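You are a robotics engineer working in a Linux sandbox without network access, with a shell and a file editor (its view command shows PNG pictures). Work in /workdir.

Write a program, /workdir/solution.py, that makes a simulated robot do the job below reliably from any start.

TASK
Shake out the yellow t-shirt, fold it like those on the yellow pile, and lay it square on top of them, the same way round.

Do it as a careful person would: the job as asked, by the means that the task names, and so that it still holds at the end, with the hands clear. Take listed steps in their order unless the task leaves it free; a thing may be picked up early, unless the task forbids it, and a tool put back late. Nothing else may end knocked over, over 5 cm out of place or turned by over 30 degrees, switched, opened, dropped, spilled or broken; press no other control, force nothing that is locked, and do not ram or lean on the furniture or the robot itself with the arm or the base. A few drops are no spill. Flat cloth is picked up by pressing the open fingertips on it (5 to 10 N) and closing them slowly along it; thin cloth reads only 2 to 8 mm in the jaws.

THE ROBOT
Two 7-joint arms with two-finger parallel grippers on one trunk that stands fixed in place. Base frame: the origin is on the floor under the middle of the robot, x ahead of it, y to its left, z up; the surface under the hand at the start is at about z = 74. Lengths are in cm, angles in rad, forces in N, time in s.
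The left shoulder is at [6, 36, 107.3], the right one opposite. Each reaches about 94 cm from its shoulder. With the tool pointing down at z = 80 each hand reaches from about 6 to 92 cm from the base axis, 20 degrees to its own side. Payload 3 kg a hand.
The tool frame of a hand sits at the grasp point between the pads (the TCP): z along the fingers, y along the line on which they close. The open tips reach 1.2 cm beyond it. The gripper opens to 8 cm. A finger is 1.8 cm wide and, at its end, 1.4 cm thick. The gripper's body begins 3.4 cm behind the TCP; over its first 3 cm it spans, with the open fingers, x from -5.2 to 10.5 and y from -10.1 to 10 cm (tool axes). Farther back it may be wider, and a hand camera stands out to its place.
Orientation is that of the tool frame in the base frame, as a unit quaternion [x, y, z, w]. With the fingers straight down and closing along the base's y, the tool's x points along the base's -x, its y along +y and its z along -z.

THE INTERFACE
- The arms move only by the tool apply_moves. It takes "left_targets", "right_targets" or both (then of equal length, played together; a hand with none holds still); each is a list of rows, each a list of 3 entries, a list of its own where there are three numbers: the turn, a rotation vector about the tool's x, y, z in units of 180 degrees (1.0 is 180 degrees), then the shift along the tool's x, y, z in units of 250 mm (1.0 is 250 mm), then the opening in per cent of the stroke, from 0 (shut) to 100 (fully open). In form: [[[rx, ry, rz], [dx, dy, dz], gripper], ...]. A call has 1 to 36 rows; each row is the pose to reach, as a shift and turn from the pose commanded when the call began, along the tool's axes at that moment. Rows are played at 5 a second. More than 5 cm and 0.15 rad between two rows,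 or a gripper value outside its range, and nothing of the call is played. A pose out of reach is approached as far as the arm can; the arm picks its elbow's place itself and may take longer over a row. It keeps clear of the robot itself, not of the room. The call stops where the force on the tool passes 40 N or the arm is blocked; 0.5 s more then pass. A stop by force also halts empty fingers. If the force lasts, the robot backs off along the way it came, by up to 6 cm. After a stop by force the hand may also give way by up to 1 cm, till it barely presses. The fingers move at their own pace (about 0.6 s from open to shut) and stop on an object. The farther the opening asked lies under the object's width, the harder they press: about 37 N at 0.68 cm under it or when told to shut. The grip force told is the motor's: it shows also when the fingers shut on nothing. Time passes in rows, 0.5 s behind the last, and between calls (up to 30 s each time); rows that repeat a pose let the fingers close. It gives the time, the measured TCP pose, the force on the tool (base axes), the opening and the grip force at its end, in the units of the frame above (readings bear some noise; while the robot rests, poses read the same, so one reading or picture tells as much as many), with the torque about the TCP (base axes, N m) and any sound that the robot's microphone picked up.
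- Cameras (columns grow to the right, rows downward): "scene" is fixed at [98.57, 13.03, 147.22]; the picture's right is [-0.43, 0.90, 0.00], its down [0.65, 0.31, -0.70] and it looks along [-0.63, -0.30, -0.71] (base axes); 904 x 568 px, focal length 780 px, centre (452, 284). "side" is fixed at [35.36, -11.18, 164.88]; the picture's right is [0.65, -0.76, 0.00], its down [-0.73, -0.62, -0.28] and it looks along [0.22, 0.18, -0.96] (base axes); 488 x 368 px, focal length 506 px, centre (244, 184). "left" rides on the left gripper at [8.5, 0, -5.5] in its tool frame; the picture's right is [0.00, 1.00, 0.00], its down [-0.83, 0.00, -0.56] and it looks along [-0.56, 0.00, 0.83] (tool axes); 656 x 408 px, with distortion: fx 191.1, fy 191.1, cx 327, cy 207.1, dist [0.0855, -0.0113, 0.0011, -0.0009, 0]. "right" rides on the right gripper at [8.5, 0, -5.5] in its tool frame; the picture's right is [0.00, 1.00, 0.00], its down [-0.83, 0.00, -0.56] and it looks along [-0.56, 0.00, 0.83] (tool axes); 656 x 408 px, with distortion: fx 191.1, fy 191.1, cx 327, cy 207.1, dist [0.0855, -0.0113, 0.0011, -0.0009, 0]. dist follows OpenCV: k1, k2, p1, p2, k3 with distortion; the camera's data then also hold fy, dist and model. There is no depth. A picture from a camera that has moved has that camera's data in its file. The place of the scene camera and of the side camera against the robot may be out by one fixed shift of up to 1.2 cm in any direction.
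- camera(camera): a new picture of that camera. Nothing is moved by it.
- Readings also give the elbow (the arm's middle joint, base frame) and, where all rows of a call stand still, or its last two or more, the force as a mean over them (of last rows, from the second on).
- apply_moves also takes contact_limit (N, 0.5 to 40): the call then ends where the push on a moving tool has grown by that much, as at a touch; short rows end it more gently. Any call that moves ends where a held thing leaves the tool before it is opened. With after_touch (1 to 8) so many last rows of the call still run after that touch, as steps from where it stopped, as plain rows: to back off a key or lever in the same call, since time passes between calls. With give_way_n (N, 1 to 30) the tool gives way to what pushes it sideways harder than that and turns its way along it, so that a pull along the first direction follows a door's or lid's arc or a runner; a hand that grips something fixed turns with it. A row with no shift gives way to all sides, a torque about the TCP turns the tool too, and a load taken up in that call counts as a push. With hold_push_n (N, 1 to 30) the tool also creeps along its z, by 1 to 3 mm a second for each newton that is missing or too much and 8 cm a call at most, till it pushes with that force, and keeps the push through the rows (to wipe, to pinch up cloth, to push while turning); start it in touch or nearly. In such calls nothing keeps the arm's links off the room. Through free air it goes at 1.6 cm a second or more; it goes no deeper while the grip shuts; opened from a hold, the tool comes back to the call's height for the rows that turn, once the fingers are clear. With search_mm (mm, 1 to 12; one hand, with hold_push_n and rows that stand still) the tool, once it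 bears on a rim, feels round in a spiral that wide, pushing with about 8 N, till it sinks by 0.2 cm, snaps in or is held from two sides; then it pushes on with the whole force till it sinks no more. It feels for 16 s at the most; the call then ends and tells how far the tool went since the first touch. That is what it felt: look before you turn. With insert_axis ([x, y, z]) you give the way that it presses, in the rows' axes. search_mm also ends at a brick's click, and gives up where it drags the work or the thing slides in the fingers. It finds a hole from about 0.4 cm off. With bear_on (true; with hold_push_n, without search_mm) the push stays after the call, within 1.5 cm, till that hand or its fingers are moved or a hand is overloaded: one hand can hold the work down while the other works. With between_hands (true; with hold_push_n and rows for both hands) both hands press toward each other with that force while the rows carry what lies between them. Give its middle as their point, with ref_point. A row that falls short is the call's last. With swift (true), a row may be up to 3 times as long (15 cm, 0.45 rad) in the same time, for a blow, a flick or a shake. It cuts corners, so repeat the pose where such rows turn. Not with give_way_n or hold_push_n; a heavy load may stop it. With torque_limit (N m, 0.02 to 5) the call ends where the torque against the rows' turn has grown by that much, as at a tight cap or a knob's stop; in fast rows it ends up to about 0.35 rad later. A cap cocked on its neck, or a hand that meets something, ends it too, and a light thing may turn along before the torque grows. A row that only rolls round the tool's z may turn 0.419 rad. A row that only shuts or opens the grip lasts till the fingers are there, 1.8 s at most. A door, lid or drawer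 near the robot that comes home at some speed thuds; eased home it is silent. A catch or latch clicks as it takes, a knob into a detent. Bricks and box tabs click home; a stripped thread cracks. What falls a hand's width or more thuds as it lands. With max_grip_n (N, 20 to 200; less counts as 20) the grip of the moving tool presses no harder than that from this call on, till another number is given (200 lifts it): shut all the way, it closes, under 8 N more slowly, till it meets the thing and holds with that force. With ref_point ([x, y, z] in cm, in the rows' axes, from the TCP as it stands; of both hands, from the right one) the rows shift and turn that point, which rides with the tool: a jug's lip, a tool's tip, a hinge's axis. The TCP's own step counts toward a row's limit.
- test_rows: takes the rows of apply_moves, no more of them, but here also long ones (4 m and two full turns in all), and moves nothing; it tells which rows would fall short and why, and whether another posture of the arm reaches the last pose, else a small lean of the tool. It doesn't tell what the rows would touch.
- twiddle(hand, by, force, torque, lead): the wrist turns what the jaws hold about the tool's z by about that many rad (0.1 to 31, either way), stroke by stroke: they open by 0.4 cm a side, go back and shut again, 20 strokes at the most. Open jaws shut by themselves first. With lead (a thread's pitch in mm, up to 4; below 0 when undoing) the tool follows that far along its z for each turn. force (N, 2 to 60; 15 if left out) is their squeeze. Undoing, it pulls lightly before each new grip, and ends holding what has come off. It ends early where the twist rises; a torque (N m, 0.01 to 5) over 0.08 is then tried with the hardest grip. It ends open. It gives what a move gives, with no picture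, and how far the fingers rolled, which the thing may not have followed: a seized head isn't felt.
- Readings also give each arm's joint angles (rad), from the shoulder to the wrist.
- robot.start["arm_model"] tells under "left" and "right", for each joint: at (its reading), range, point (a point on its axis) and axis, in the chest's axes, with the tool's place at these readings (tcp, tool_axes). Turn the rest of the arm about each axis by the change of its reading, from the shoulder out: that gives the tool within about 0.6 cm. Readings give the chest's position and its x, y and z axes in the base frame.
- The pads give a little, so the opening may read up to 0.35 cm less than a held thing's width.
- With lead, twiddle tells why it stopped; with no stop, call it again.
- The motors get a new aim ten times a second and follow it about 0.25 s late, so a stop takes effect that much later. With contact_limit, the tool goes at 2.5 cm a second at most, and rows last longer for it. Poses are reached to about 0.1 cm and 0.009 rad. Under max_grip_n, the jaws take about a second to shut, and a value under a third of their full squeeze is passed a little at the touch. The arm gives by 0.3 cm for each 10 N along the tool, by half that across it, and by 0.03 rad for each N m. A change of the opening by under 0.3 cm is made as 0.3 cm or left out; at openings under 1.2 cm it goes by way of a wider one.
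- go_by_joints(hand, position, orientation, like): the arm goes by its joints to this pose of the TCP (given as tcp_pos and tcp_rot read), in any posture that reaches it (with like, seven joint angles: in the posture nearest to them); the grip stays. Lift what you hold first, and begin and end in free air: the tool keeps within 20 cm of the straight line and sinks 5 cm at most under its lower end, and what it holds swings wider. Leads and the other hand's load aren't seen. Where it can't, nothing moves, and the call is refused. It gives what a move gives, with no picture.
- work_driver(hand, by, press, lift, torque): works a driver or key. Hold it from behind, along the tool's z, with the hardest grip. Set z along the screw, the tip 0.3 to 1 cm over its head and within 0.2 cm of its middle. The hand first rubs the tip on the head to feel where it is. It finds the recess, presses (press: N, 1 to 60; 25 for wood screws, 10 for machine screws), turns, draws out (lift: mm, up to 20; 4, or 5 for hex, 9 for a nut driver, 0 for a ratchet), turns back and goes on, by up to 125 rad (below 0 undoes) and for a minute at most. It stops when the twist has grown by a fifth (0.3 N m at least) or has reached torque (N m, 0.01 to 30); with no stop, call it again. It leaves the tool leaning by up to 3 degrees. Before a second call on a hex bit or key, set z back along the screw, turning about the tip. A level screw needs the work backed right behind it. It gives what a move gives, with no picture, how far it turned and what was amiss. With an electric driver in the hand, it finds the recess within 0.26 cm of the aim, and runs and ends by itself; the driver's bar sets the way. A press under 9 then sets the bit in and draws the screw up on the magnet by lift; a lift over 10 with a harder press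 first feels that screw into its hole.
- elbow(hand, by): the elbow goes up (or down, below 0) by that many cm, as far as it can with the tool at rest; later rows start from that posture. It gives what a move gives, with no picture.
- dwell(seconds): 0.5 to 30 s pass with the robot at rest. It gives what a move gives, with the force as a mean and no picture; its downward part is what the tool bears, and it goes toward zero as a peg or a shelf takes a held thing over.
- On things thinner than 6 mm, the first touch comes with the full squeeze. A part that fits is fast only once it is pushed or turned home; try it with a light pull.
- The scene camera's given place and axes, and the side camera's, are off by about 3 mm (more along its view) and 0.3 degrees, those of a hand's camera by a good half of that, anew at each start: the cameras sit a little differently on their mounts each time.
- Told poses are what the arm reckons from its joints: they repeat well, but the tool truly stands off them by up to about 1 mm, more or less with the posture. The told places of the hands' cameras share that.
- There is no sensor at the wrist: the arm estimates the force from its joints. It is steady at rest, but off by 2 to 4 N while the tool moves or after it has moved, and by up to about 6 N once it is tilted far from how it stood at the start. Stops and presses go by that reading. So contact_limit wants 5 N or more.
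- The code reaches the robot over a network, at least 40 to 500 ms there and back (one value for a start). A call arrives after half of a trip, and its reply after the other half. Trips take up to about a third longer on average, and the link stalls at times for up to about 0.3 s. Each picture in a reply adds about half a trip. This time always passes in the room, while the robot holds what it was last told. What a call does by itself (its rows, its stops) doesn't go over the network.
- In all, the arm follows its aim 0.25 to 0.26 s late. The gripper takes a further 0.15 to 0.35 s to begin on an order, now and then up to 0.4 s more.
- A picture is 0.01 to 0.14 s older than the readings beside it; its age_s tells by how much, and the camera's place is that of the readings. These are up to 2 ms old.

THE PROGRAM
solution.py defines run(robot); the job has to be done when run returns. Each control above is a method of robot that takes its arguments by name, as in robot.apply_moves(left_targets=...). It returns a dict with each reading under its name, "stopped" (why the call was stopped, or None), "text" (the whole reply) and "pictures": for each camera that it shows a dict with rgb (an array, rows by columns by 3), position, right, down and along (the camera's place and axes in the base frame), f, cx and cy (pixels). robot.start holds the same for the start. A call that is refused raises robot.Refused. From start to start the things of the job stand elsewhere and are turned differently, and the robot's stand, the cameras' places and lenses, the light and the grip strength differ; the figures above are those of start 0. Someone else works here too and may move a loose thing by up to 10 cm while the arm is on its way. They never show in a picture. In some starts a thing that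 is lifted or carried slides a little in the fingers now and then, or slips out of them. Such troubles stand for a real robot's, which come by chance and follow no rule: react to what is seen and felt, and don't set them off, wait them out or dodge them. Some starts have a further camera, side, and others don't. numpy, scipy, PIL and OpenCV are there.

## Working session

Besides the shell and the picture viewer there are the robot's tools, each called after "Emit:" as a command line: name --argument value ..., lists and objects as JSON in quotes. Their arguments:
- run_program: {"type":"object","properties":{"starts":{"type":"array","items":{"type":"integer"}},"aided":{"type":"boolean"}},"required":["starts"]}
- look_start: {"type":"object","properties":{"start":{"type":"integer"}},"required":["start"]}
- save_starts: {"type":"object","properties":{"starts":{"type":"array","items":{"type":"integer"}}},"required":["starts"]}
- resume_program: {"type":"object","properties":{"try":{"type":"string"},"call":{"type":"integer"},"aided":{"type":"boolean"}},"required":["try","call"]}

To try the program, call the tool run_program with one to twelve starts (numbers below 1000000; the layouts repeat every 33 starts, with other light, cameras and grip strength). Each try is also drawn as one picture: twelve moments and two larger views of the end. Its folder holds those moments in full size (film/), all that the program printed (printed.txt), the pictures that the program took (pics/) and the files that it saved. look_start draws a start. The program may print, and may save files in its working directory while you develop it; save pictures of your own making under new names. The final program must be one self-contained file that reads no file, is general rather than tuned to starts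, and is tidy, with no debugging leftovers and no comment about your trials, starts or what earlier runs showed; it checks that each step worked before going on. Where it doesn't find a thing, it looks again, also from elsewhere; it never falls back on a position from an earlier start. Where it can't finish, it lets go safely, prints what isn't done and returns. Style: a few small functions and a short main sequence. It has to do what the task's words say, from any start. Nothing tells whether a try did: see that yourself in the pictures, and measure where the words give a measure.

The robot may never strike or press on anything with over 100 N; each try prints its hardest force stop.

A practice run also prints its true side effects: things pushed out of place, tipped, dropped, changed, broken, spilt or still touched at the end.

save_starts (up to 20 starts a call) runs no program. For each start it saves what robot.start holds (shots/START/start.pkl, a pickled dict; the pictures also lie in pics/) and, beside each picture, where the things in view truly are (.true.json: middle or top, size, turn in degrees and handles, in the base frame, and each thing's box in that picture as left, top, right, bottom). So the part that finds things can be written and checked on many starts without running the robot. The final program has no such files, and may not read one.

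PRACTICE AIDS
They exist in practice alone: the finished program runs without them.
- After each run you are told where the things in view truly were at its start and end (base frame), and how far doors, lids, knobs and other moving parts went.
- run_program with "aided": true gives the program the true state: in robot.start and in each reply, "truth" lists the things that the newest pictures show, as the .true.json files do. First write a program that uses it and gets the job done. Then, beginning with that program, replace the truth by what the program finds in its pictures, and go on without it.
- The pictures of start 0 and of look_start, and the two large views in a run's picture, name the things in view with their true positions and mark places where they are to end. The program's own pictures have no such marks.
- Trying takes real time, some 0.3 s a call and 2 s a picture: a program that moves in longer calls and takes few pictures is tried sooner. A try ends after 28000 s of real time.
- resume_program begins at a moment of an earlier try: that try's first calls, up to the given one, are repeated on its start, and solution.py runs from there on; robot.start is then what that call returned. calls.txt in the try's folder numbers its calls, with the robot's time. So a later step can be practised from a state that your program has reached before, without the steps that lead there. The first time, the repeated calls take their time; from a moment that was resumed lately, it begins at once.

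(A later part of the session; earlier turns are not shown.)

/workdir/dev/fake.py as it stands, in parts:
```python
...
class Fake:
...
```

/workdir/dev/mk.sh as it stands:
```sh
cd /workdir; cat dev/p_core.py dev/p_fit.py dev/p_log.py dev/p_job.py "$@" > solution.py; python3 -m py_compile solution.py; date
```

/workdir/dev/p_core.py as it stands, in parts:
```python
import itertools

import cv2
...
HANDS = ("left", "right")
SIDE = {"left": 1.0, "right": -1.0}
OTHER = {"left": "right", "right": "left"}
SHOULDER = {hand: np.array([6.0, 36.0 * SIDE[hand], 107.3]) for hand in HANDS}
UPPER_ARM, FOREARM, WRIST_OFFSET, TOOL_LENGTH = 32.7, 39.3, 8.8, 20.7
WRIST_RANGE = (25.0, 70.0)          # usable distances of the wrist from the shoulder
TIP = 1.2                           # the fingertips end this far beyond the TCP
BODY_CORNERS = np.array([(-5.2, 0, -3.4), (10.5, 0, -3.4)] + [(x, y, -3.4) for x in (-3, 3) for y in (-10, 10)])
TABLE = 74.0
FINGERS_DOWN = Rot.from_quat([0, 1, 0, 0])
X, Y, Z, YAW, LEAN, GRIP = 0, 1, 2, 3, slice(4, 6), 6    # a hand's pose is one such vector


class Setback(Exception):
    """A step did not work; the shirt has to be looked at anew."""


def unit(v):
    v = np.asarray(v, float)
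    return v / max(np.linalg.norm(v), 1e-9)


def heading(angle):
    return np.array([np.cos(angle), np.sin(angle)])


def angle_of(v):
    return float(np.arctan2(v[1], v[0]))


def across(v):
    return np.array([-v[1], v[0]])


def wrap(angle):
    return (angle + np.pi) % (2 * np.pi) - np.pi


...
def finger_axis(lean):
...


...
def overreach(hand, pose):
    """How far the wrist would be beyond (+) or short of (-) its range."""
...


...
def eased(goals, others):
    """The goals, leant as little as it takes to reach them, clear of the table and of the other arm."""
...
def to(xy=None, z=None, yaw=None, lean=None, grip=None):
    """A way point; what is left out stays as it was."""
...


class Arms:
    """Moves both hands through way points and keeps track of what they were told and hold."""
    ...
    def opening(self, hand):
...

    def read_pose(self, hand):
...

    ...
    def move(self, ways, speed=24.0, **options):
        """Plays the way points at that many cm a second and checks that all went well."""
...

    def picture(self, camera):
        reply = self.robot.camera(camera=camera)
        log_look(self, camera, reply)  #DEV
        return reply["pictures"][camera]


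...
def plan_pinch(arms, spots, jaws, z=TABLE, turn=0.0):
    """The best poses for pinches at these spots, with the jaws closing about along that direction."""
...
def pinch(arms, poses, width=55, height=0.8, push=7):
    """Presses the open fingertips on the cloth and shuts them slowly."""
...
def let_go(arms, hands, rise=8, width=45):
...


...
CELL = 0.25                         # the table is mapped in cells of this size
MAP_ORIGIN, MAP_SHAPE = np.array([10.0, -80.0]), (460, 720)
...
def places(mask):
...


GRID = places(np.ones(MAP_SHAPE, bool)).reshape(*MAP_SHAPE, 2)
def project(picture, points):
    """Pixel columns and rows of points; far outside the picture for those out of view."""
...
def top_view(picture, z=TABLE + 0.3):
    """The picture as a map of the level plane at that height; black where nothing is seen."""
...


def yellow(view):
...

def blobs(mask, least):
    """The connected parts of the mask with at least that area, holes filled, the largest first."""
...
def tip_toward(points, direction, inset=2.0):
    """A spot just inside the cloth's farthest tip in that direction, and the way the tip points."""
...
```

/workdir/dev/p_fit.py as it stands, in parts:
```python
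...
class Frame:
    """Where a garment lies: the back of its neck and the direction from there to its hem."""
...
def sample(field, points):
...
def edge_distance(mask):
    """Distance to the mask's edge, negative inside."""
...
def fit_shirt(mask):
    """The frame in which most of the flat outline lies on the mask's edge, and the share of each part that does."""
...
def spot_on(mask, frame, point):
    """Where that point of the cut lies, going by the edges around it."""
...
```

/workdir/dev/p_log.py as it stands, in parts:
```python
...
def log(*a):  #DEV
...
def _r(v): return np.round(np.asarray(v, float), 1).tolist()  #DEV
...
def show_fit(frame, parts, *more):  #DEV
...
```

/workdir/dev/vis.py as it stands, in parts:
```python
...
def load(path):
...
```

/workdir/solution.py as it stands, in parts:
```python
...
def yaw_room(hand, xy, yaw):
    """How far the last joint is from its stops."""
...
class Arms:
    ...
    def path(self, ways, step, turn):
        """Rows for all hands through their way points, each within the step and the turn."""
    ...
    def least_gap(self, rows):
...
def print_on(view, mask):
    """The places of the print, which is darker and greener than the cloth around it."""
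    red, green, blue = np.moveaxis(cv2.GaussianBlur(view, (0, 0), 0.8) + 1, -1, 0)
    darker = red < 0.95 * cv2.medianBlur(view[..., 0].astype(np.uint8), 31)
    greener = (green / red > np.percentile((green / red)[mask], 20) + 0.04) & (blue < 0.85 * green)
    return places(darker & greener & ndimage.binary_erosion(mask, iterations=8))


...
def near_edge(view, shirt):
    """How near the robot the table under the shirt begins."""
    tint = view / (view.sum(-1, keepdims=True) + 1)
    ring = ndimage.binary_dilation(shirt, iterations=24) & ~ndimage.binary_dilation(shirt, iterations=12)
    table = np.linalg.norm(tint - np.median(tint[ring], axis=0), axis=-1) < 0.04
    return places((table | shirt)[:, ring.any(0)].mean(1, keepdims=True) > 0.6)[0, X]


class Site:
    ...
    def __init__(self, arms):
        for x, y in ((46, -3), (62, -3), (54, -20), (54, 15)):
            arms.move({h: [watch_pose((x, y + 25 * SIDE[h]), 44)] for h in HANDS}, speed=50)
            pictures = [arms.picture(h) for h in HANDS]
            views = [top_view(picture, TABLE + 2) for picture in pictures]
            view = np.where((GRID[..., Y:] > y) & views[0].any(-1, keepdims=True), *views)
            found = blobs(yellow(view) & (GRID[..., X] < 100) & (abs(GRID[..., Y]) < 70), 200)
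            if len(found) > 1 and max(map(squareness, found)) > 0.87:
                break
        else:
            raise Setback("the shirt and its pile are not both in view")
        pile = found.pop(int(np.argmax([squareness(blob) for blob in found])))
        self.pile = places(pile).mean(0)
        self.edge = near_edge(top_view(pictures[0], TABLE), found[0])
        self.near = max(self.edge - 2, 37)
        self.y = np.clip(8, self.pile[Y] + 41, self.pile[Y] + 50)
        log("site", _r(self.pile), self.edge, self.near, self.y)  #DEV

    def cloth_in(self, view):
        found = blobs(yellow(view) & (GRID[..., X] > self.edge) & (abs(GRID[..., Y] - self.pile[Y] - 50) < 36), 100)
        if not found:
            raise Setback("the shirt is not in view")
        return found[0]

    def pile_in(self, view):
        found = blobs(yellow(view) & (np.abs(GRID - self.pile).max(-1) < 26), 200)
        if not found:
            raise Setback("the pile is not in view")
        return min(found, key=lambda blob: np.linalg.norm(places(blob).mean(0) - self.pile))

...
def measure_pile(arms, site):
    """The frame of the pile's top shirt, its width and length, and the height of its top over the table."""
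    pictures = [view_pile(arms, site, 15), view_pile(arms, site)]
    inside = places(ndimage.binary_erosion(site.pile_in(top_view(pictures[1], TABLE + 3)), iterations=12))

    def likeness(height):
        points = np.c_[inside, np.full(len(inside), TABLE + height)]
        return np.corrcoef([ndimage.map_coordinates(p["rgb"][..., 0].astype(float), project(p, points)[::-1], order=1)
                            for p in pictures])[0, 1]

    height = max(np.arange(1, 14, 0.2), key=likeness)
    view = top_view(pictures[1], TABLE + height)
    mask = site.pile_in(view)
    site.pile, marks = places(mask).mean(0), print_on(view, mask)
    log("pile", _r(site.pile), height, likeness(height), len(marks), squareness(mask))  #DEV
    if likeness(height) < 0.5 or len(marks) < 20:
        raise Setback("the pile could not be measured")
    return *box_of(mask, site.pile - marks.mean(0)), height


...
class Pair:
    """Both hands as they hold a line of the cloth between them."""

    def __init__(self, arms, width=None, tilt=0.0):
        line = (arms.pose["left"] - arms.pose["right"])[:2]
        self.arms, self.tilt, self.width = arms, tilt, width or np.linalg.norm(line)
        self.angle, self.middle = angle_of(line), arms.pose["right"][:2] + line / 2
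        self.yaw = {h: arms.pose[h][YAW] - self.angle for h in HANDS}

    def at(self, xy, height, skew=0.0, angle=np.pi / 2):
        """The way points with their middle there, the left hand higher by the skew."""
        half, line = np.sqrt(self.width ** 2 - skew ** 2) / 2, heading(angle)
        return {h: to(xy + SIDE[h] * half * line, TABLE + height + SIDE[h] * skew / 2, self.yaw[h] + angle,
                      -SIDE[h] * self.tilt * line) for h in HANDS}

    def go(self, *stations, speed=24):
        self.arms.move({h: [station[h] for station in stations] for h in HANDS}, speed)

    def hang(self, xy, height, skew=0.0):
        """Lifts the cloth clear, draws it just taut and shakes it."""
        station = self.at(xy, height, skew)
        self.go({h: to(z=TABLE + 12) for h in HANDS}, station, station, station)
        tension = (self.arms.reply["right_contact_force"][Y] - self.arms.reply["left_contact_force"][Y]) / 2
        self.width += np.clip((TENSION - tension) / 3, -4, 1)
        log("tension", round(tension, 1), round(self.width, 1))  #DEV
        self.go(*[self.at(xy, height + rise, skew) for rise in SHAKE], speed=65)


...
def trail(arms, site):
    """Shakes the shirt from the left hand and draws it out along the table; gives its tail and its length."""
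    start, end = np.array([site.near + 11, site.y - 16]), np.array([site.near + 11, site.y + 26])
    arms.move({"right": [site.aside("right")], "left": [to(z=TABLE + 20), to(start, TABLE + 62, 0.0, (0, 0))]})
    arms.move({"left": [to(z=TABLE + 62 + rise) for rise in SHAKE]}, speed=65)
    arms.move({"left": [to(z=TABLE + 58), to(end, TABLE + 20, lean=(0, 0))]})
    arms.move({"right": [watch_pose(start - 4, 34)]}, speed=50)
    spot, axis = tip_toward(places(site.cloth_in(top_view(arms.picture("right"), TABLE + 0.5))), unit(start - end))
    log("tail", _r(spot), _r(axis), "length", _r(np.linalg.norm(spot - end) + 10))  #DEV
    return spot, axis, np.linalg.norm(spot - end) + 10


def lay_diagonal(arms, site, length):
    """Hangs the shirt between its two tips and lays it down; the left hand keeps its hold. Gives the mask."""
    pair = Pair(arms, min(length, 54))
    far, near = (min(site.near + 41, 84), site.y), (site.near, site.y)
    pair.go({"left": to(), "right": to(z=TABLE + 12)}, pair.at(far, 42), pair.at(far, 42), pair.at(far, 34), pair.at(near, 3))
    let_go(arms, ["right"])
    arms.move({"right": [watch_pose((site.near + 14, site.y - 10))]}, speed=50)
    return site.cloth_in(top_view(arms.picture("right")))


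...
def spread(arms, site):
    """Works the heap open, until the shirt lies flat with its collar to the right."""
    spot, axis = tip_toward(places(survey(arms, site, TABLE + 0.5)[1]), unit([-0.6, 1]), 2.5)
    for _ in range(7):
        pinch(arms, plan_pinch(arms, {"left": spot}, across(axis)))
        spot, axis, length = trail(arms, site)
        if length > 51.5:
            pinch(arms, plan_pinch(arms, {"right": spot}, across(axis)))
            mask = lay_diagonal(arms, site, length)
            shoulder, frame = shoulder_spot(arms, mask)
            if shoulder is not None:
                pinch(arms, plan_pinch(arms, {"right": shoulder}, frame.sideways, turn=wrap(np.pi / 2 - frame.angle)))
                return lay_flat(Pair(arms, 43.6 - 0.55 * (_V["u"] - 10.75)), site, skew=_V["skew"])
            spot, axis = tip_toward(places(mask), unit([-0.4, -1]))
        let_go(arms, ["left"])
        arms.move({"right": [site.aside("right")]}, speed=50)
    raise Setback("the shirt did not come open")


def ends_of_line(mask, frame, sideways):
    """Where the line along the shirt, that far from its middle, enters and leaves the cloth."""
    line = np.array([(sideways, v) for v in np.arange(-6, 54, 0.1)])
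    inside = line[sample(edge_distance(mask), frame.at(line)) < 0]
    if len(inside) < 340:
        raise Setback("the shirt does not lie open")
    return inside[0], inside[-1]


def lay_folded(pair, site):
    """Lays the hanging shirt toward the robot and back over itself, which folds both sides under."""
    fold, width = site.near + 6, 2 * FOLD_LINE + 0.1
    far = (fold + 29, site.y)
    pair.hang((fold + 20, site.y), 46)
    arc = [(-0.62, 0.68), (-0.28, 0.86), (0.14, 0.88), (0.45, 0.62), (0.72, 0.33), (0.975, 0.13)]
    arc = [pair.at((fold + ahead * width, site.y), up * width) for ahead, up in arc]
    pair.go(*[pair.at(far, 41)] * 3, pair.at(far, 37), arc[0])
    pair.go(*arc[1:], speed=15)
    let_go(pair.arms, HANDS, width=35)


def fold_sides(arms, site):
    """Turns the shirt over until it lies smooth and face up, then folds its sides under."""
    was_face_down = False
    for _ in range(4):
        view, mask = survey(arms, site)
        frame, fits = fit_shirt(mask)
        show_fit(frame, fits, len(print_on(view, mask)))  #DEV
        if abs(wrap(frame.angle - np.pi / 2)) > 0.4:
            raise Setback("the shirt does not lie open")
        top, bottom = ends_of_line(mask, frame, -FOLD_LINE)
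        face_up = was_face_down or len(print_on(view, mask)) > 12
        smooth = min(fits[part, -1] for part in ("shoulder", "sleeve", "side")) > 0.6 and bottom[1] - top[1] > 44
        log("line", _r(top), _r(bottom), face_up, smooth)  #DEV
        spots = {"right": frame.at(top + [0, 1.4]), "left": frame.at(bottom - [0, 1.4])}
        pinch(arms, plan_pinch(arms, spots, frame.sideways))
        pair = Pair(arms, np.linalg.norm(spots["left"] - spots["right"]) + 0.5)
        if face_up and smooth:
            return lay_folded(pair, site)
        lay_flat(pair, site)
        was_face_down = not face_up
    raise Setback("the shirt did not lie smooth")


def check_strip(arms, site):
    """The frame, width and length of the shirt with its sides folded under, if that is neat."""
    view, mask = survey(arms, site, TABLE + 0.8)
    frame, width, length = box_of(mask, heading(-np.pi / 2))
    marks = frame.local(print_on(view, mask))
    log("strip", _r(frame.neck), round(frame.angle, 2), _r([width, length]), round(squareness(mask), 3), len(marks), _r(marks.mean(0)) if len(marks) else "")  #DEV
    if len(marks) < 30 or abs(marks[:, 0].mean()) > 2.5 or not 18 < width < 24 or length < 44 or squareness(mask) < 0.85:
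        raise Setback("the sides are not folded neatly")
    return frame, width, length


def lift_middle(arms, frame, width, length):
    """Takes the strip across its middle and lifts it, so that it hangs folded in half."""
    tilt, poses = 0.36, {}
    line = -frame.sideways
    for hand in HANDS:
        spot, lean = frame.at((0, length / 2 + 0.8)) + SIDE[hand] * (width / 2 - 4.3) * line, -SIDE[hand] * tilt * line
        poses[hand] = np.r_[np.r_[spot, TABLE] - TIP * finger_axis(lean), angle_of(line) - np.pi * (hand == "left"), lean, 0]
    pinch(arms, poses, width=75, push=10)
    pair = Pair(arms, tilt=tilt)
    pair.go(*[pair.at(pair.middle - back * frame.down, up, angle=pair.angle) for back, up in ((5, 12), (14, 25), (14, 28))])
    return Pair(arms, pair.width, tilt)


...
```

View /tmp/m.png

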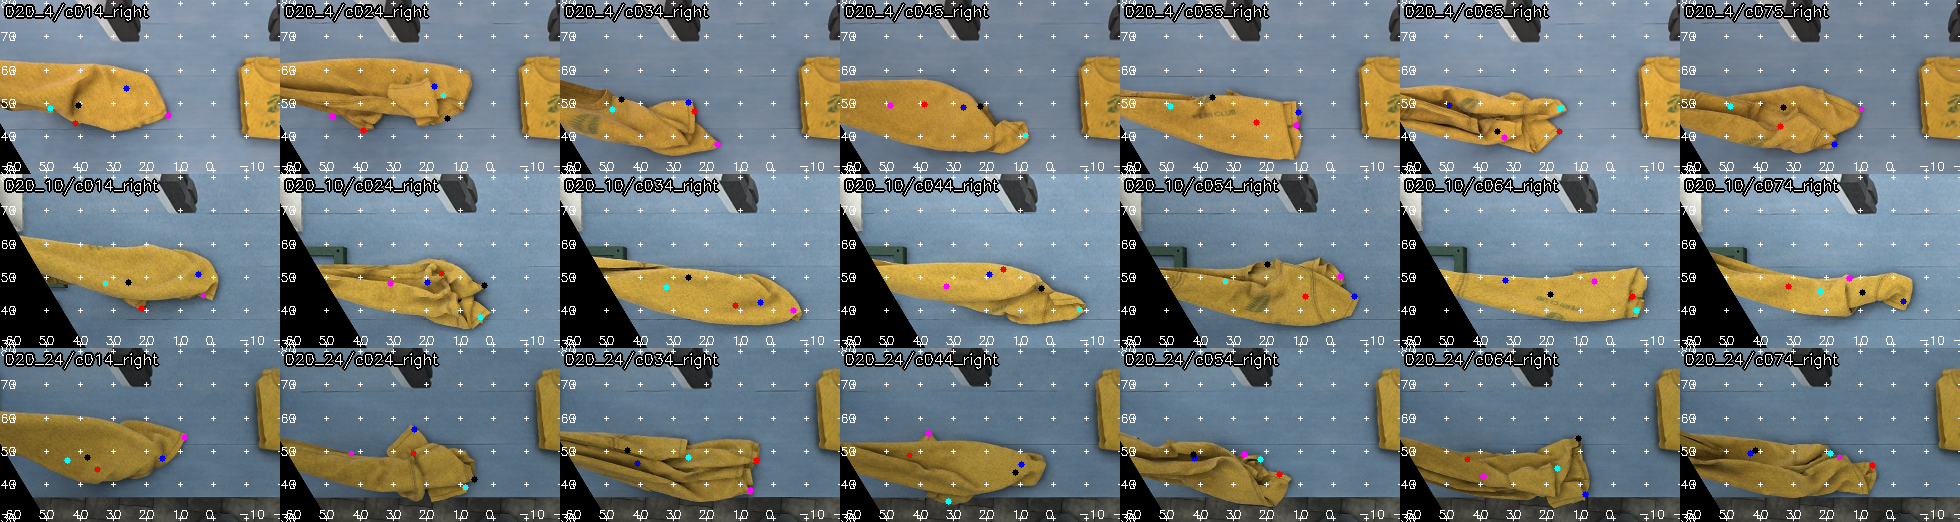

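```bash
cd /workdir; cp dev/p_job.py dev/p_job_020.py; cat > dev/p_job.py <<'EOF'


# ---------------------------------------------------------------- the table and the pile

class Box(Frame):
    """The box round a mask, as a frame at the end that lies in the given direction."""

    def __init__(self, mask, toward):
        points = places(mask)
        corners = cv2.boxPoints(cv2.minAreaRect(points.astype(np.float32)))
        axes = Frame((0, 0), angle_of(min(corners - np.roll(corners, 1, 0), key=lambda side: unit(side) @ toward)))
        low, high = np.percentile(axes.local(points), [0.3, 99.7], axis=0) + [[-0.15], [0.15]]
        super().__init__(axes.at(((low[0] + high[0]) / 2, low[1])), axes.angle)
        self.width, self.length = high - low
        self.middle = self.at((0, self.length / 2))
        self.fill = len(points) * CELL ** 2 / (self.width * self.length)

    def outside(self, points):
        """How far the points lie beyond the box's sides and ends."""
        return abs(self.local(points) - [0, self.length / 2]) - [self.width / 2, self.length / 2]


def print_on(view, mask):
    """The places of the print, which is darker and greener than the cloth around it."""
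    red, green, blue = np.moveaxis(cv2.GaussianBlur(view, (0, 0), 0.8) + 1, -1, 0)
    darker = red < 0.95 * cv2.medianBlur(view[..., 0].astype(np.uint8), 31)
    greener = (green / red > np.percentile((green / red)[mask], 20) + 0.04) & (blue < 0.85 * green)
    return places(darker & greener & ndimage.binary_erosion(mask, iterations=8))


def watch_pose(xy, height=42):
    return to(xy, TABLE + height, 0.0, (-0.2, 0), 100)


def find_both(arms):
    """A top view and the masks of the shirt and of its pile, which is the squarer of the two."""
    for x, y in ((46, -3), (62, -3), (54, -20), (54, 15)):
        arms.move({h: [watch_pose((x, y + 25 * SIDE[h]), 44)] for h in HANDS}, speed=50)
        pictures = [arms.picture(h) for h in HANDS]
        views = [top_view(picture, TABLE + 2) for picture in pictures]
        view = np.where((GRID[..., Y:] > y) & views[0].any(-1, keepdims=True), *views)
        found = blobs(yellow(view) & (GRID[..., X] < 100) & (abs(GRID[..., Y]) < 70), 200)
        fills = [Box(blob, heading(0)).fill for blob in found]
        if len(found) > 1 and max(fills) > 0.87:
            pile = found.pop(int(np.argmax(fills)))
            return top_view(pictures[0], TABLE), found[0], pile
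    raise Setback("the shirt and its pile are not both in view")


def near_edge(view, shirt):
    """How near the robot the table under the shirt begins."""
    tint = view / (view.sum(-1, keepdims=True) + 1)
    ring = ndimage.binary_dilation(shirt, iterations=24) & ~ndimage.binary_dilation(shirt, iterations=12)
    table = np.linalg.norm(tint - np.median(tint[ring], axis=0), axis=-1) < 0.04
    return places((table | shirt)[:, ring.any(0)].mean(1, keepdims=True) > 0.6)[0, X]


def out_of_reach(pile):
    """How far to the left the pile has to go for the left hand to get beyond its far end."""
    x, y = pile.at((-6.4, -2)) - SHOULDER["left"][:2]
    return max(-y - np.sqrt(max(REACH ** 2 - x ** 2, 0)), 0)


class Site:
    """Where the pile stands and where there is room to work on its left."""

    def __init__(self, arms):
        view, shirt, pile = find_both(arms)
        self.arms, self.pile, self.edge = arms, Box(pile, heading(0)), near_edge(view, shirt)
        self.measure_pile()
        self.home = self.pile.middle[Y]
        self.near = max(self.edge - 2, 37)
        self.y = np.clip(8, self.home + 41, self.home + 50)
        self.strip_y = max(self.y, self.home + out_of_reach(self.pile) + 37)
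        self.pile_moved = self.pile_covered = False
        log("site", _r(self.pile.middle), round(self.pile.angle, 3), _r([self.pile.width, self.pile.length, self.height, self.edge, self.near, self.y, self.strip_y, out_of_reach(self.pile)]))  #DEV

    def pile_picture(self, sideways=0.0):
        self.arms.move({"right": [watch_pose(self.pile.middle + [2, sideways], 36)]}, speed=50)
        return self.arms.picture("right")

    def pile_in(self, view):
        near = (abs(GRID - self.pile.middle) < 26).all(-1)
        found = blobs(yellow(view) & near, 200)
        if not found:
            raise Setback("the pile is not in view")
        return min(found, key=lambda blob: np.linalg.norm(places(blob).mean(0) - self.pile.middle))

    def measure_pile(self):
        """Finds the pile's height from two views, and its collar's end from its print."""
        pictures = [self.pile_picture(15), self.pile_picture()]
        inside = places(ndimage.binary_erosion(self.pile_in(top_view(pictures[1], TABLE + 3)), iterations=12))

        def likeness(height):
            points = np.c_[inside, np.full(len(inside), TABLE + height)]
            return np.corrcoef([ndimage.map_coordinates(p["rgb"][..., 0].astype(float), project(p, points)[::-1], order=1)
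                                for p in pictures])[0, 1]

        self.height = max(np.arange(1, 14, 0.2), key=likeness)
        view = top_view(pictures[1], TABLE + self.height)
        mask = self.pile_in(view)
        marks = print_on(view, mask)
        if likeness(self.height) < 0.5 or len(marks) < 20:
            raise Setback("the pile could not be measured")
        self.pile = Box(mask, places(mask).mean(0) - marks.mean(0))

    def view_pile(self):
        """A top view of the pile, with what lies on it, and its mask."""
        view = top_view(self.pile_picture(), TABLE + self.height + self.pile_covered)
        return view, self.pile_in(view)

    def find_pile(self):
        self.pile = Box(self.view_pile()[1], -self.pile.down)
        log("pile", _r(self.pile.middle), round(self.pile.angle, 3), _r([self.pile.width, self.pile.length]), round(self.pile.fill, 2))  #DEV
        return self.pile

    def cloth_in(self, view):
        room = (GRID[..., X] > self.edge) & (GRID[..., Y] > self.pile.middle[Y] + 13) & (GRID[..., Y] < self.home + 86)
        found = blobs(yellow(view) & room, 100)
        if not found:
            raise Setback("the shirt is not in view")
        return found[0]

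    def survey(self, height=0.3, y=None):
        """Both hands' top views of the work place and the shirt's mask in them."""
        for ahead in (16, 30, 4):
            middle = np.array([self.near + ahead, y or self.y])
            self.arms.move({h: [watch_pose(middle + [0, 18 * SIDE[h]])] for h in HANDS}, speed=50)
            views = [top_view(self.arms.picture(h), TABLE + height) for h in HANDS]
            with contextlib.suppress(Setback):
                mask = self.cloth_in(views[0]) & self.cloth_in(views[1])
                if mask.any():
                    return views, mask
        raise Setback("the shirt is not in view")

    def aside(self, hand):
        return to((42, 48 * SIDE[hand] + SIDE[hand] * max(SIDE[hand] * self.y, 0) / 2), TABLE + 38, 0.0, (0, 0))


def push_side(arms, pile, distance):
    """Pushes the pile to its left (right, below 0) with the open fingertips low on its side, in short rising strokes."""
    way, low = -np.sign(distance) * pile.sideways, TABLE + 2.0
    touch = pile.middle - (pile.width / 2 + 1.5) * way
    arms.move({"right": [to(touch - 3 * way, TABLE + 16, wrap(angle_of(way) - np.pi), 0.35 * way, 100)]}, speed=50)
    arms.move({"right": [to(z=low + 2), to(z=low + 0.7), to(z=low), to(touch - way)]})
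    ends = np.linspace(touch, touch + abs(distance) * way, 1 + int(np.ceil(abs(distance) / 4)))[1:]
    for end in ends:
        arms.move({"right": [to(end, low + 0.5), to(), to(end - 1.5 * way), to(z=low)]}, speed=8)
    arms.move({"right": [to(ends[-1] - 4 * way), to(z=TABLE + 16)]})


def slide_pile(arms, site, y):
    """Slides the pile sideways until its middle is there."""
    for _ in range(4):
        distance = y - site.find_pile().middle[Y]
        if abs(distance) < 1.2:
            return
        site.pile_moved = True
        push_side(arms, site.pile, distance)
        site.pile.middle = site.pile.middle + [0, distance]
    raise Setback("the pile would not slide")


# ---------------------------------------------------------------- handling the cloth

class Pair:
    """Both hands as they hold a line of the cloth between them."""

    def __init__(self, arms, width=None, tilt=0.0):
        line = (arms.pose["left"] - arms.pose["right"])[:2]
        self.arms, self.tilt, self.width = arms, tilt, width or np.linalg.norm(line)
        self.angle, self.middle = angle_of(line), arms.pose["right"][:2] + line / 2
        self.yaw = {h: arms.pose[h][YAW] - self.angle for h in HANDS}

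    def at(self, xy, height, skew=0.0, angle=np.pi / 2):
        """The way points with their middle there, the left hand higher by the skew."""
        half, line = np.sqrt(self.width ** 2 - skew ** 2) / 2, heading(angle)
        return {h: to(xy + SIDE[h] * half * line, TABLE + height + SIDE[h] * skew / 2, self.yaw[h] + angle,
                      -SIDE[h] * self.tilt * line) for h in HANDS}

    def go(self, *stations, speed=24):
        self.arms.move({h: [station[h] for station in stations] for h in HANDS}, speed)

    def shake_out(self, xy, height, skew=0.0):
        """Lifts the cloth clear, draws it just taut and shakes it."""
        station = self.at(xy, height, skew)
        self.go({h: to(z=TABLE + 12) for h in HANDS}, station, station, station)
        tension = (self.arms.reply["right_contact_force"][Y] - self.arms.reply["left_contact_force"][Y]) / 2
        self.width += np.clip((TENSION - tension) / 3, -4, 1)
        log("tension", round(tension, 1), round(self.width, 1))  #DEV
        self.go(*[self.at(xy, height + rise, skew) for rise in SHAKE], speed=65)


def trail(arms, site):
    """Shakes the shirt from the left hand and draws it out along the table; gives its tail and its length."""
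    start, along = np.array([site.near + 11, site.home + 21]), np.array([0, 1])
    arms.move({"right": [site.aside("right")], "left": [to(z=TABLE + 20), to(start + 8 * along, TABLE + 62, 0.0, (0, 0))]})
    arms.move({"left": [to(z=TABLE + 62 + rise) for rise in SHAKE]}, speed=65)
    arms.move({"left": [to(start + y * along, TABLE + up, lean=(0, 0)) for y, up in ((0, 60), (0, 58), (38, 41), (55, 28))]})
    arms.move({"right": [watch_pose(start + [-4, 4], 34)]}, speed=50)
    spot, axis = tip_toward(places(site.cloth_in(top_view(arms.picture("right"), TABLE + 0.5))), -along)
    length = 27.3 + 0.75 * np.linalg.norm(spot - arms.pose["left"][:2])
    log("tail", _r(spot), _r(axis), "length", _r(length))  #DEV
    return spot, axis, length


def lay_diagonal(arms, site, length):
    """Hangs the shirt between its two tips and lays it down; the left hand keeps its hold. Gives the mask."""
    pair = Pair(arms, min(length, 54))
    far, near = (min(site.near + 41, 84), site.y), (site.near, site.y)
    pair.go({"left": to(), "right": to(z=TABLE + 12)}, pair.at(far, 42), pair.at(far, 42), pair.at(far, 34), pair.at(near, 3))
    let_go(arms, ["right"])
    arms.move({"right": [watch_pose((site.near + 14, site.y - 10))]}, speed=50)
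    return site.cloth_in(top_view(arms.picture("right")))


def shoulder_spot(arms, mask):
    """The shirt's frame, and where to take the shoulder above the hem corner in the left hand, if that lies open."""
    frame, fits = fit_shirt(mask)
    held = frame.local(arms.pose["left"][:2])
    side = np.sign(held[0])
    show_fit(frame, fits, held)  #DEV
    if np.linalg.norm(held - [16 * side, 43]) < 9 and min(fits["shoulder", side], fits["collar", side]) > 0.6:
        return frame, spot_on(mask, frame, (10.75 * side, 2.6))
    return frame, None


def lay_flat(pair, site, skew=0.0):
    """Shakes the shirt out and lays it toward the robot, which turns it over."""
    far = (min(site.near + 49, 90), site.y)
    pair.shake_out((site.near + 26, site.y), 50, skew)
    pair.go(*[pair.at(far, 46, skew)] * 3, pair.at(far, 40, skew), pair.at((site.near + 1, site.y), 2.5))
    let_go(pair.arms, HANDS)


def spread(arms, site):
    """Works the heap open from tip to tip, until the shirt lies flat with its collar to the right."""
    spot, axis = tip_toward(places(site.survey(0.5)[1]), unit([-0.6, 1]), 2.5)
    for _ in range(8):
        pinch(arms, plan_pinch(arms, {"left": spot}, across(axis)))
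        spot, axis, length = trail(arms, site)
        if length > 50.5:
            pinch(arms, plan_pinch(arms, {"right": spot}, across(axis)))
            mask = lay_diagonal(arms, site, length)
            frame, shoulder = shoulder_spot(arms, mask)
            if shoulder is not None:
                pinch(arms, plan_pinch(arms, {"right": shoulder}, frame.sideways, turn=wrap(np.pi / 2 - frame.angle)))
                return lay_flat(Pair(arms, 43.6), site, skew=4)
            spot, axis = tip_toward(places(mask), unit([-0.4, -1]))
        let_go(arms, ["left"])
        arms.move({"right": [site.aside("right")]}, speed=50)
    raise Setback("the shirt did not come open")


def ends_of_line(mask, frame, sideways):
    """Where the line along the shirt, that far from its middle, enters and leaves the cloth."""
    line = np.array([(sideways, down) for down in np.arange(-6, 54, 0.1)])
    inside = line[sample(edge_distance(mask), frame.at(line)) < 0]
    if len(inside) < 390 or abs(wrap(frame.angle - np.pi / 2)) > 0.4:
        raise Setback("the shirt does not lie open")
    return inside[0], inside[-1]


def lay_folded(pair, site):
    """Lays the hanging shirt toward the robot and back over itself, which folds both sides under."""
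    fold, width = site.near + 6, 2 * FOLD_LINE + 0.1
    far = (fold + 29, site.strip_y)
    pair.shake_out((fold + 20, site.strip_y), 46)
    arc = [(-0.62, 0.68), (-0.28, 0.86), (0.14, 0.88), (0.45, 0.62), (0.72, 0.33), (0.975, 0.13)]
    arc = [pair.at((fold + ahead * width, site.strip_y), up * width) for ahead, up in arc]
    pair.go(*[pair.at(far, 41)] * 3, pair.at(far, 37), arc[0])
    pair.go(*arc[1:], speed=15)
    let_go(pair.arms, HANDS, width=35)


def fold_sides(arms, site):
    """Turns the shirt over until it lies smooth and face up, then folds its sides under."""
    was_face_down = False
    for _ in range(5):
        views, mask = site.survey()
        frame, fits = fit_shirt(mask)
        show_fit(frame, fits, *[len(print_on(view, mask)) for view in views])  #DEV
        top, bottom = ends_of_line(mask, frame, -FOLD_LINE)
        face_up = was_face_down or sum(len(print_on(view, mask)) for view in views) > 5
        smooth = min(fits[part, -1] for part in ("shoulder", "sleeve", "side")) > 0.6 and bottom[1] - top[1] > 44
        log("line", _r(top), _r(bottom), face_up, smooth)  #DEV
        spots = {"right": frame.at(top + [0, 1.4]), "left": frame.at(bottom - [0, 1.4])}
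        pinch(arms, plan_pinch(arms, spots, frame.sideways))
        pair = Pair(arms, np.linalg.norm(spots["left"] - spots["right"]) + 0.5)
        if face_up and smooth:
            return lay_folded(pair, site)
        lay_flat(pair, site)
        was_face_down = not face_up
    raise Setback("the shirt did not lie smooth")


def check_strip(site):
    """The box of the shirt with its sides folded under and the place of its print in it, if it is neat."""
    views, mask = site.survey(0.8, (site.y + site.strip_y) / 2)
    strip = Box(mask, heading(-np.pi / 2))
    marks = strip.local(print_on(views[1], mask))
    log("strip", _r(strip.neck), round(strip.angle, 2), _r([strip.width, strip.length]), round(strip.fill, 3), len(marks), _r(marks.mean(0)) if len(marks) else "")  #DEV
    square = abs(strip.width - site.pile.width) < 2 and strip.length > 45 and strip.fill > 0.9
    if not square or len(marks) < 30 or abs(marks[:, 0].mean()) > 4:
        raise Setback("the sides are not folded neatly")
    return strip, marks.mean(0)


def lift_middle(arms, strip):
    """Takes the strip across its middle and lifts it, so that it hangs folded in half."""
    tilt, line, poses = 0.36, -strip.sideways, {}
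    for hand in HANDS:
        spot = strip.middle + 0.3 * strip.down + SIDE[hand] * (strip.width / 2 - 4.3) * line
        lean = -SIDE[hand] * tilt * line
        poses[hand] = np.r_[np.r_[spot, TABLE] - TIP * finger_axis(lean), angle_of(line) - np.pi * (hand == "left"), lean, 0]
    pinch(arms, poses, width=75, push=10)
    pair = Pair(arms, tilt=tilt)
    pair.go(*[pair.at(pair.middle - back * strip.down, up, angle=pair.angle) for back, up in ((5, 12), (14, 25), (14, 28))])
    return Pair(arms, pair.width, tilt)


def lay_on_pile(pair, pile, height):
    """Carries the hanging shirt beyond the pile's far end and lays it down, collar first."""
    def station(down, up):
        return pair.at(pile.at((0, down)), height + up, angle=pair.angle + turn)

    def in_reach(goals):
        poses = eased({h: np.nan_to_num(goal) for h, goal in goals.items()}, pair.arms.pose)
        return all(overreach(h, pose) < 0.3 for h, pose in poses.items())

    turn = wrap(pile.angle - np.pi / 2 - pair.angle)
    first = next((down for down in np.arange(-4.0, 0) if in_reach(station(down, 23))), 0)
    log("run-up", first)  #DEV
    way = pile.at((0, first)) - pair.middle
    pair.go(*[pair.at(pair.middle + s * way, height + 28, angle=pair.angle + s * turn) for s in np.linspace(0, 1, 7)[1:]])
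    pair.go(station(first, 25), station(first, 25), station(first, 23), station(pile.length - 1.3, 3.7), speed=15)
    let_go(pair.arms, HANDS, width=50)


def check_stack(site, print_place):
    """Checks that nothing sticks out over the pile and that the print lies where it should."""
    view, mask = site.view_pile()
    overhang, marks = site.pile.outside(places(mask)).max(0), site.pile.local(print_on(view, mask))
    local = site.pile.local(places(mask)); log("stack", _r(local.min(0) - [-site.pile.width / 2, 0]), _r(local.max(0) - [site.pile.width / 2, site.pile.length]), len(marks), _r(marks.mean(0) - print_place) if len(marks) else "")  #DEV
    site.arms.picture("scene")  #DEV
    if (overhang > [2.5, 3]).any() or len(marks) < 30 or abs(marks.mean(0) - print_place + [0, 1]).max() > 2.5:
        raise Setback("the shirt does not lie square on the pile")


def stack(arms, site):
    """Folds the strip in half onto the pile, which is slid within reach for that if need be."""
    strip, print_place = check_strip(site)
    arms.move({"left": [site.aside("left")]}, speed=50)
    shift = out_of_reach(site.find_pile())
    if shift > 1.2:
        slide_pile(arms, site, site.pile.middle[Y] + shift)
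        strip, print_place = check_strip(site)
    pair = lift_middle(arms, strip)
    site.pile_covered = True
    lay_on_pile(pair, site.pile, site.height)
    arms.move({"left": [site.aside("left")]}, speed=50)
    check_stack(site, print_place)


# ---------------------------------------------------------------- clearing up

def hands_clear(arms, site):
    """Sets what is still held down at the work place and takes the hands aside."""
    keeper = next((h for h in HANDS if h in arms.holding and arms.opening(h) > 0.05), None)
    let_go(arms, [h for h in HANDS if h != keeper], rise=3)
    for hand in sorted(HANDS, key=lambda h: h == keeper):
        away = unit((arms.pose[hand] - arms.pose[OTHER[hand]])[:2])
        if hand == keeper:
            middle = (site.near + 20, site.strip_y + 4)
            arms.move({hand: [to(z=TABLE + 45), to(middle, TABLE + 58, 0.0, (0, 0)), to(z=TABLE + 12, lean=(0, 0))]})
            let_go(arms, [hand])
        arms.move({hand: [to(arms.pose[hand][:2] + 6 * away, max(arms.pose[hand][Z], TABLE + 20)), site.aside(hand)]}, speed=50)


def uncover_pile(arms, site):
    """Takes the shirt off the pile, by what hangs out over it or else by its middle."""
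    beside = site.view_pile()[1] & (site.pile.outside(GRID).max(-1) > 4)
    deepest = np.unravel_index(ndimage.distance_transform_edt(beside).argmax(), MAP_SHAPE)
    spot = GRID[deepest] if beside.sum() * CELL ** 2 > 60 else site.pile.middle
    pinch(arms, plan_pinch(arms, {"right": spot}, heading(np.pi / 2), TABLE + site.height + 1))
    arms.move({"right": [to(z=TABLE + 20)]})
    hands_clear(arms, site)


def start_over(arms, site):
    """Brings shirt, pile and arms back to how they were at first."""
    hands_clear(arms, site)
    if site.pile_covered:
        with contextlib.suppress(Setback):
            uncover_pile(arms, site)
        hands_clear(arms, site)
        site.survey()
        site.pile_covered = False
    put_pile_back(arms, site)
    for hand in HANDS:
        arms.straighten(hand)


def put_pile_back(arms, site):
    if site.pile_moved:
        slide_pile(arms, site, site.home)
        site.pile_moved = False


def do_job(arms):
    """Tries until the shirt lies folded on the pile; gives the site and what is still amiss."""
    site = trouble = None
    for _ in range(ATTEMPTS):
        try:
            if site:
                start_over(arms, site)
            site = site or Site(arms)
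            spread(arms, site)
            fold_sides(arms, site)
            stack(arms, site)
            return site, None
        except (Setback, arms.robot.Refused) as setback:
            trouble = setback
            log("SETBACK", setback)  #DEV
        if arms.reply["t"] > PATIENCE:
            break
    return site, trouble


def run(robot):
    arms = Arms(robot)
    site, trouble = do_job(arms)
    if trouble:
        print(f"The shirt is not folded and stacked: {trouble}.")
    for step in (hands_clear, put_pile_back, hands_clear) if site else ():
        try:
            step(arms, site)
        except (Setback, robot.Refused) as setback:
            print(f"Clearing up is not finished: {setback}.")
    if site: site.view_pile(); arms.picture("scene"); log("END", trouble)  #DEV
EOF
python3 - <<'EOF'
s=open('/workdir/dev/p_core.py').read()
s=s.replace("import itertools\n","import contextlib\nimport itertools\n")
s=s.replace("WRIST_RANGE = (25.0, 70.0)          # usable distances of the wrist from the shoulder\n","WRIST_RANGE = (25.0, 70.5)          # usable distances of the wrist from the shoulder\nREACH = 92.5                        # of the TCP from the shoulder, with the hand stretched out\n")
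s=s.replace('''# a hand's pose is one such vector
''','''# a hand's pose is one such vector
SHAKE = (11, 11, -1, -1, 11, 11, -1, 0)
TENSION = 4.0                       # N between the hands that draws the cloth just taut
FOLD_LINE = 9.8                     # the sides fold under this far from the shirt's middle
ATTEMPTS, PATIENCE = 12, 330        # no new attempt is begun after so many, or after so many seconds
''')
s=s.replace('''    def picture(self, camera):''','''    def straighten(self, hand):
        """Brings the arm back to its first posture, with the hand where it is."""
        with contextlib.suppress(self.robot.Refused):
            self.reply = self.robot.go_by_joints(hand=hand, position=self.reply[hand + "_tcp_pos"],
                                                 orientation=self.reply[hand + "_tcp_rot"],
                                                 like=self.robot.start[hand + "_joint angles"])
            self.read_pose(hand)
            _N[0] += 1; log("straighten", hand, self.reply["t"], self.reply[hand + "_joint angles"])  #DEV

    def picture(self, camera):''')
open('/workdir/dev/p_core.py','w').write(s)
s=open('/workdir/dev/p_log.py').read()
s=s[:s.index("_V = {}")]
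open('/workdir/dev/p_log.py','w').write(s)
EOF
sh dev/mk.sh; python3 -c "
import pickle; s=pickle.load(open('/workdir/shots/3/start.pkl','rb')); print(s.keys())"
```

```text
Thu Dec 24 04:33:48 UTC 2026
dict_keys(['stopped', 'text', 't', 'left_tcp_pos', 'left_tcp_rot', 'left_contact_force', 'left_moment', 'left_opening', 'left_finger_force', 'left_joint angles', 'left_elbow', 'right_tcp_pos', 'right_tcp_rot', 'right_contact_force', 'right_moment', 'right_opening', 'right_finger_force', 'right_joint angles', 'right_elbow', 'chest position', 'chest axes', 'pictures', 'arm_model'])
```

```bash
cd /workdir; cat > /tmp/t10.py <<'EOF'
import sys,glob,os,time,copy; sys.path.insert(0,'/workdir/dev'); os.chdir('/tmp')
from fake import Fake
exec(open('/workdir/solution.py').read())
log=lambda *a:None; log_move=lambda *a:None; log_look=lambda *a:None
L={0:(56,-43.3),1:(56,-33.3),3:(61,-48.3),4:(51,-18.3),5:(46,-28.3),7:(46,-13.3),10:(46,-43.3),14:(56,-23.3),15:(61,-38.3),17:(76,-33.3),19:(51,-48.3),24:(61,-23.3),25:(66,-43.3),29:(56,-38.3)}
def rect(c,ang,w,l):
    f=Frame(c,ang); q=f.local(GRID); return (abs(q[...,0])<w/2)&(abs(q[...,1])<l/2)
play=Arms.play; stat={}
def play2(s,rows,**o):
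    stat['over']=max(stat.get('over',0),max(abs(overreach(h,r[h])) for r in rows for h in r))
    stat['gap']=min(stat.get('gap',99),s.least_gap(rows))
    stat['yaw']=min(stat.get('yaw',9),min(yaw_room(h,r[h][:2],r[h][YAW]) for r in rows for h in r))
    return play(s,rows,**o)
Arms.play=play2
for n in [int(a) for a in sys.argv[1:]] or L:
    px,py=L[n]; r=Fake(n); arms=Arms(r); site=Site.__new__(Site); site.arms=arms
    site.pile=Box(rect((px,py),np.pi,20.4,22.7),heading(0)); site.edge=px-25; site.height=3.4; site.home=py
    site.near=max(site.edge-2,37); site.y=np.clip(8,py+41,py+50); d=out_of_reach(site.pile); site.strip_y=max(site.y,py+d+37); site.pile_covered=False
    out=[f"{n} d={d:.1f} sy={site.strip_y-py:.0f}"]
    def step(name,f,branch=False):
        global arms
        stat.clear(); a=copy.deepcopy(arms) if branch else None
        try: res=f()
        except Setback as e: out.append(f"{name}:!{e}"); res=None
        if stat.get('over',0)>0.6 or stat.get('gap',9)<2.5 or stat.get('yaw',1)<0: out.append(f"{name}:o{stat['over']:.1f},g{stat['gap']:.1f},y{stat['yaw']:.1f}")
        if branch: arms=a; site.arms=a
        return res
    site.cloth_in=lambda v: rect((site.near+11,py+76-20),np.pi/2,6,40)
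    step('survey',lambda:site.survey())
    step('p1',lambda:pinch(arms,plan_pinch(arms,{'left':np.array([px-8,py+50])},heading(0.6))))
    spot,axis,length=step('trail',lambda:trail(arms,site))
    step('hc1',lambda:hands_clear(arms,site),True)
    step('p2',lambda:pinch(arms,plan_pinch(arms,{'right':spot},across(axis))))
    step('diag',lambda:lay_diagonal(arms,site,54))
    fr=Frame((site.near+20,site.y-12),np.radians(139))
    step('p3',lambda:pinch(arms,plan_pinch(arms,{'right':fr.at((-10.75,2.6))},fr.sideways,turn=wrap(np.pi/2-fr.angle))))
    step('flat',lambda:lay_flat(Pair(arms,43.6),site,4))
    step('survey',lambda:site.survey())
    fr=Frame((site.near+7,site.y-24),np.pi/2)
    step('p4',lambda:pinch(arms,plan_pinch(arms,{'right':fr.at((-9.8,2.4)),'left':fr.at((-9.8,45))},fr.sideways)))
    step('hc2',lambda:hands_clear(arms,site),True)
    step('folded',lambda:lay_folded(Pair(arms),site)); out.append(f"Lyaw{arms.pose['left'][YAW]:.1f}")
    step('survey',lambda:site.survey(0.8,(site.y+site.strip_y)/2))
    arms.move({"left": [site.aside("left")]}, speed=50); step('pp',lambda:site.pile_picture())
    if d>1.2:
        step('push',lambda:push_side(arms,site.pile,d)); site.pile=Box(rect((px,py+d),np.pi,20.4,22.7),heading(0)); step('pp',lambda:site.pile_picture())
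        step('survey',lambda:site.survey(0.8,(site.y+site.strip_y)/2))
    strip=Box(rect((site.near+16.3,site.strip_y),np.pi/2,19.8,47.4),heading(-np.pi/2))
    pair=step('lift',lambda:lift_middle(arms,strip))
    step('hc3',lambda:hands_clear(arms,site),True); pair.arms=arms
    log=lambda *a:out.append(str(a[1])) if a[0]=='run-up' else None
    step('lay',lambda:lay_on_pile(pair,site.pile,site.height))
    step('hc4',lambda:hands_clear(arms,site),True)
    step('aside',lambda:arms.move({"left": [site.aside("left")]}, speed=50)); step('pp',lambda:site.pile_picture())
    site.view_pile=lambda:(None,rect(site.pile.middle,np.pi,21,23))
    step('uncover',lambda:uncover_pile(arms,site),True)
    step('hc5',lambda:hands_clear(arms,site))
    if d>1.2: step('pp',lambda:site.pile_picture()); step('back',lambda:push_side(arms,site.pile,-d)); step('hc6',lambda:hands_clear(arms,site))
    print(*out,f"t={arms.reply['t']:.0f}",flush=True)
EOF
python3 /tmp/t10.py
```

```text
0 d=5.5 sy=50 Lyaw-1.6 -2.0 t=139
1 d=0.0 sy=41 Lyaw-1.6 -4.0 t=110
3 d=15.6 sy=53 Lyaw-1.6 -2.0 t=149
4 d=0.0 sy=41 Lyaw-1.6 -4.0 t=110
5 d=0.0 sy=41 Lyaw-1.6 -4.0 t=109
7 d=0.0 sy=41 Lyaw-1.6 -4.0 t=111
10 d=0.0 sy=50 Lyaw-1.6 -4.0 t=111
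14 d=0.0 sy=41 Lyaw-1.6 -4.0 t=110
15 d=5.6 sy=46 Lyaw-1.6 -2.0 t=139
17 d=22.8 sy=60 Lyaw-1.6 -2.0 uncover:o1.9,g16.4,y1.2 t=161
19 d=6.1 sy=50 Lyaw-1.6 -2.0 t=138
24 d=0.0 sy=41 Lyaw-1.6 -4.0 t=111
25 d=16.6 sy=54 Lyaw-1.6 -2.0 t=153
29 d=0.5 sy=46 Lyaw-1.6 -1.0 t=111
```

```bash
cd /workdir; python3 - <<'EOF'
s=open('dev/p_job.py').read()
s=s.replace('''    if shift > 1.2:
        slide_pile(arms, site, site.pile.middle[Y] + shift)''','''    if shift > 0:
        slide_pile(arms, site, site.pile.middle[Y] + shift + 1)''')
open('dev/p_job.py','w').write(s)
EOF
sh dev/mk.sh; python3 -m pyflakes solution.py 2>/dev/null | head
```

```text
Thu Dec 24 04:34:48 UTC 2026
```

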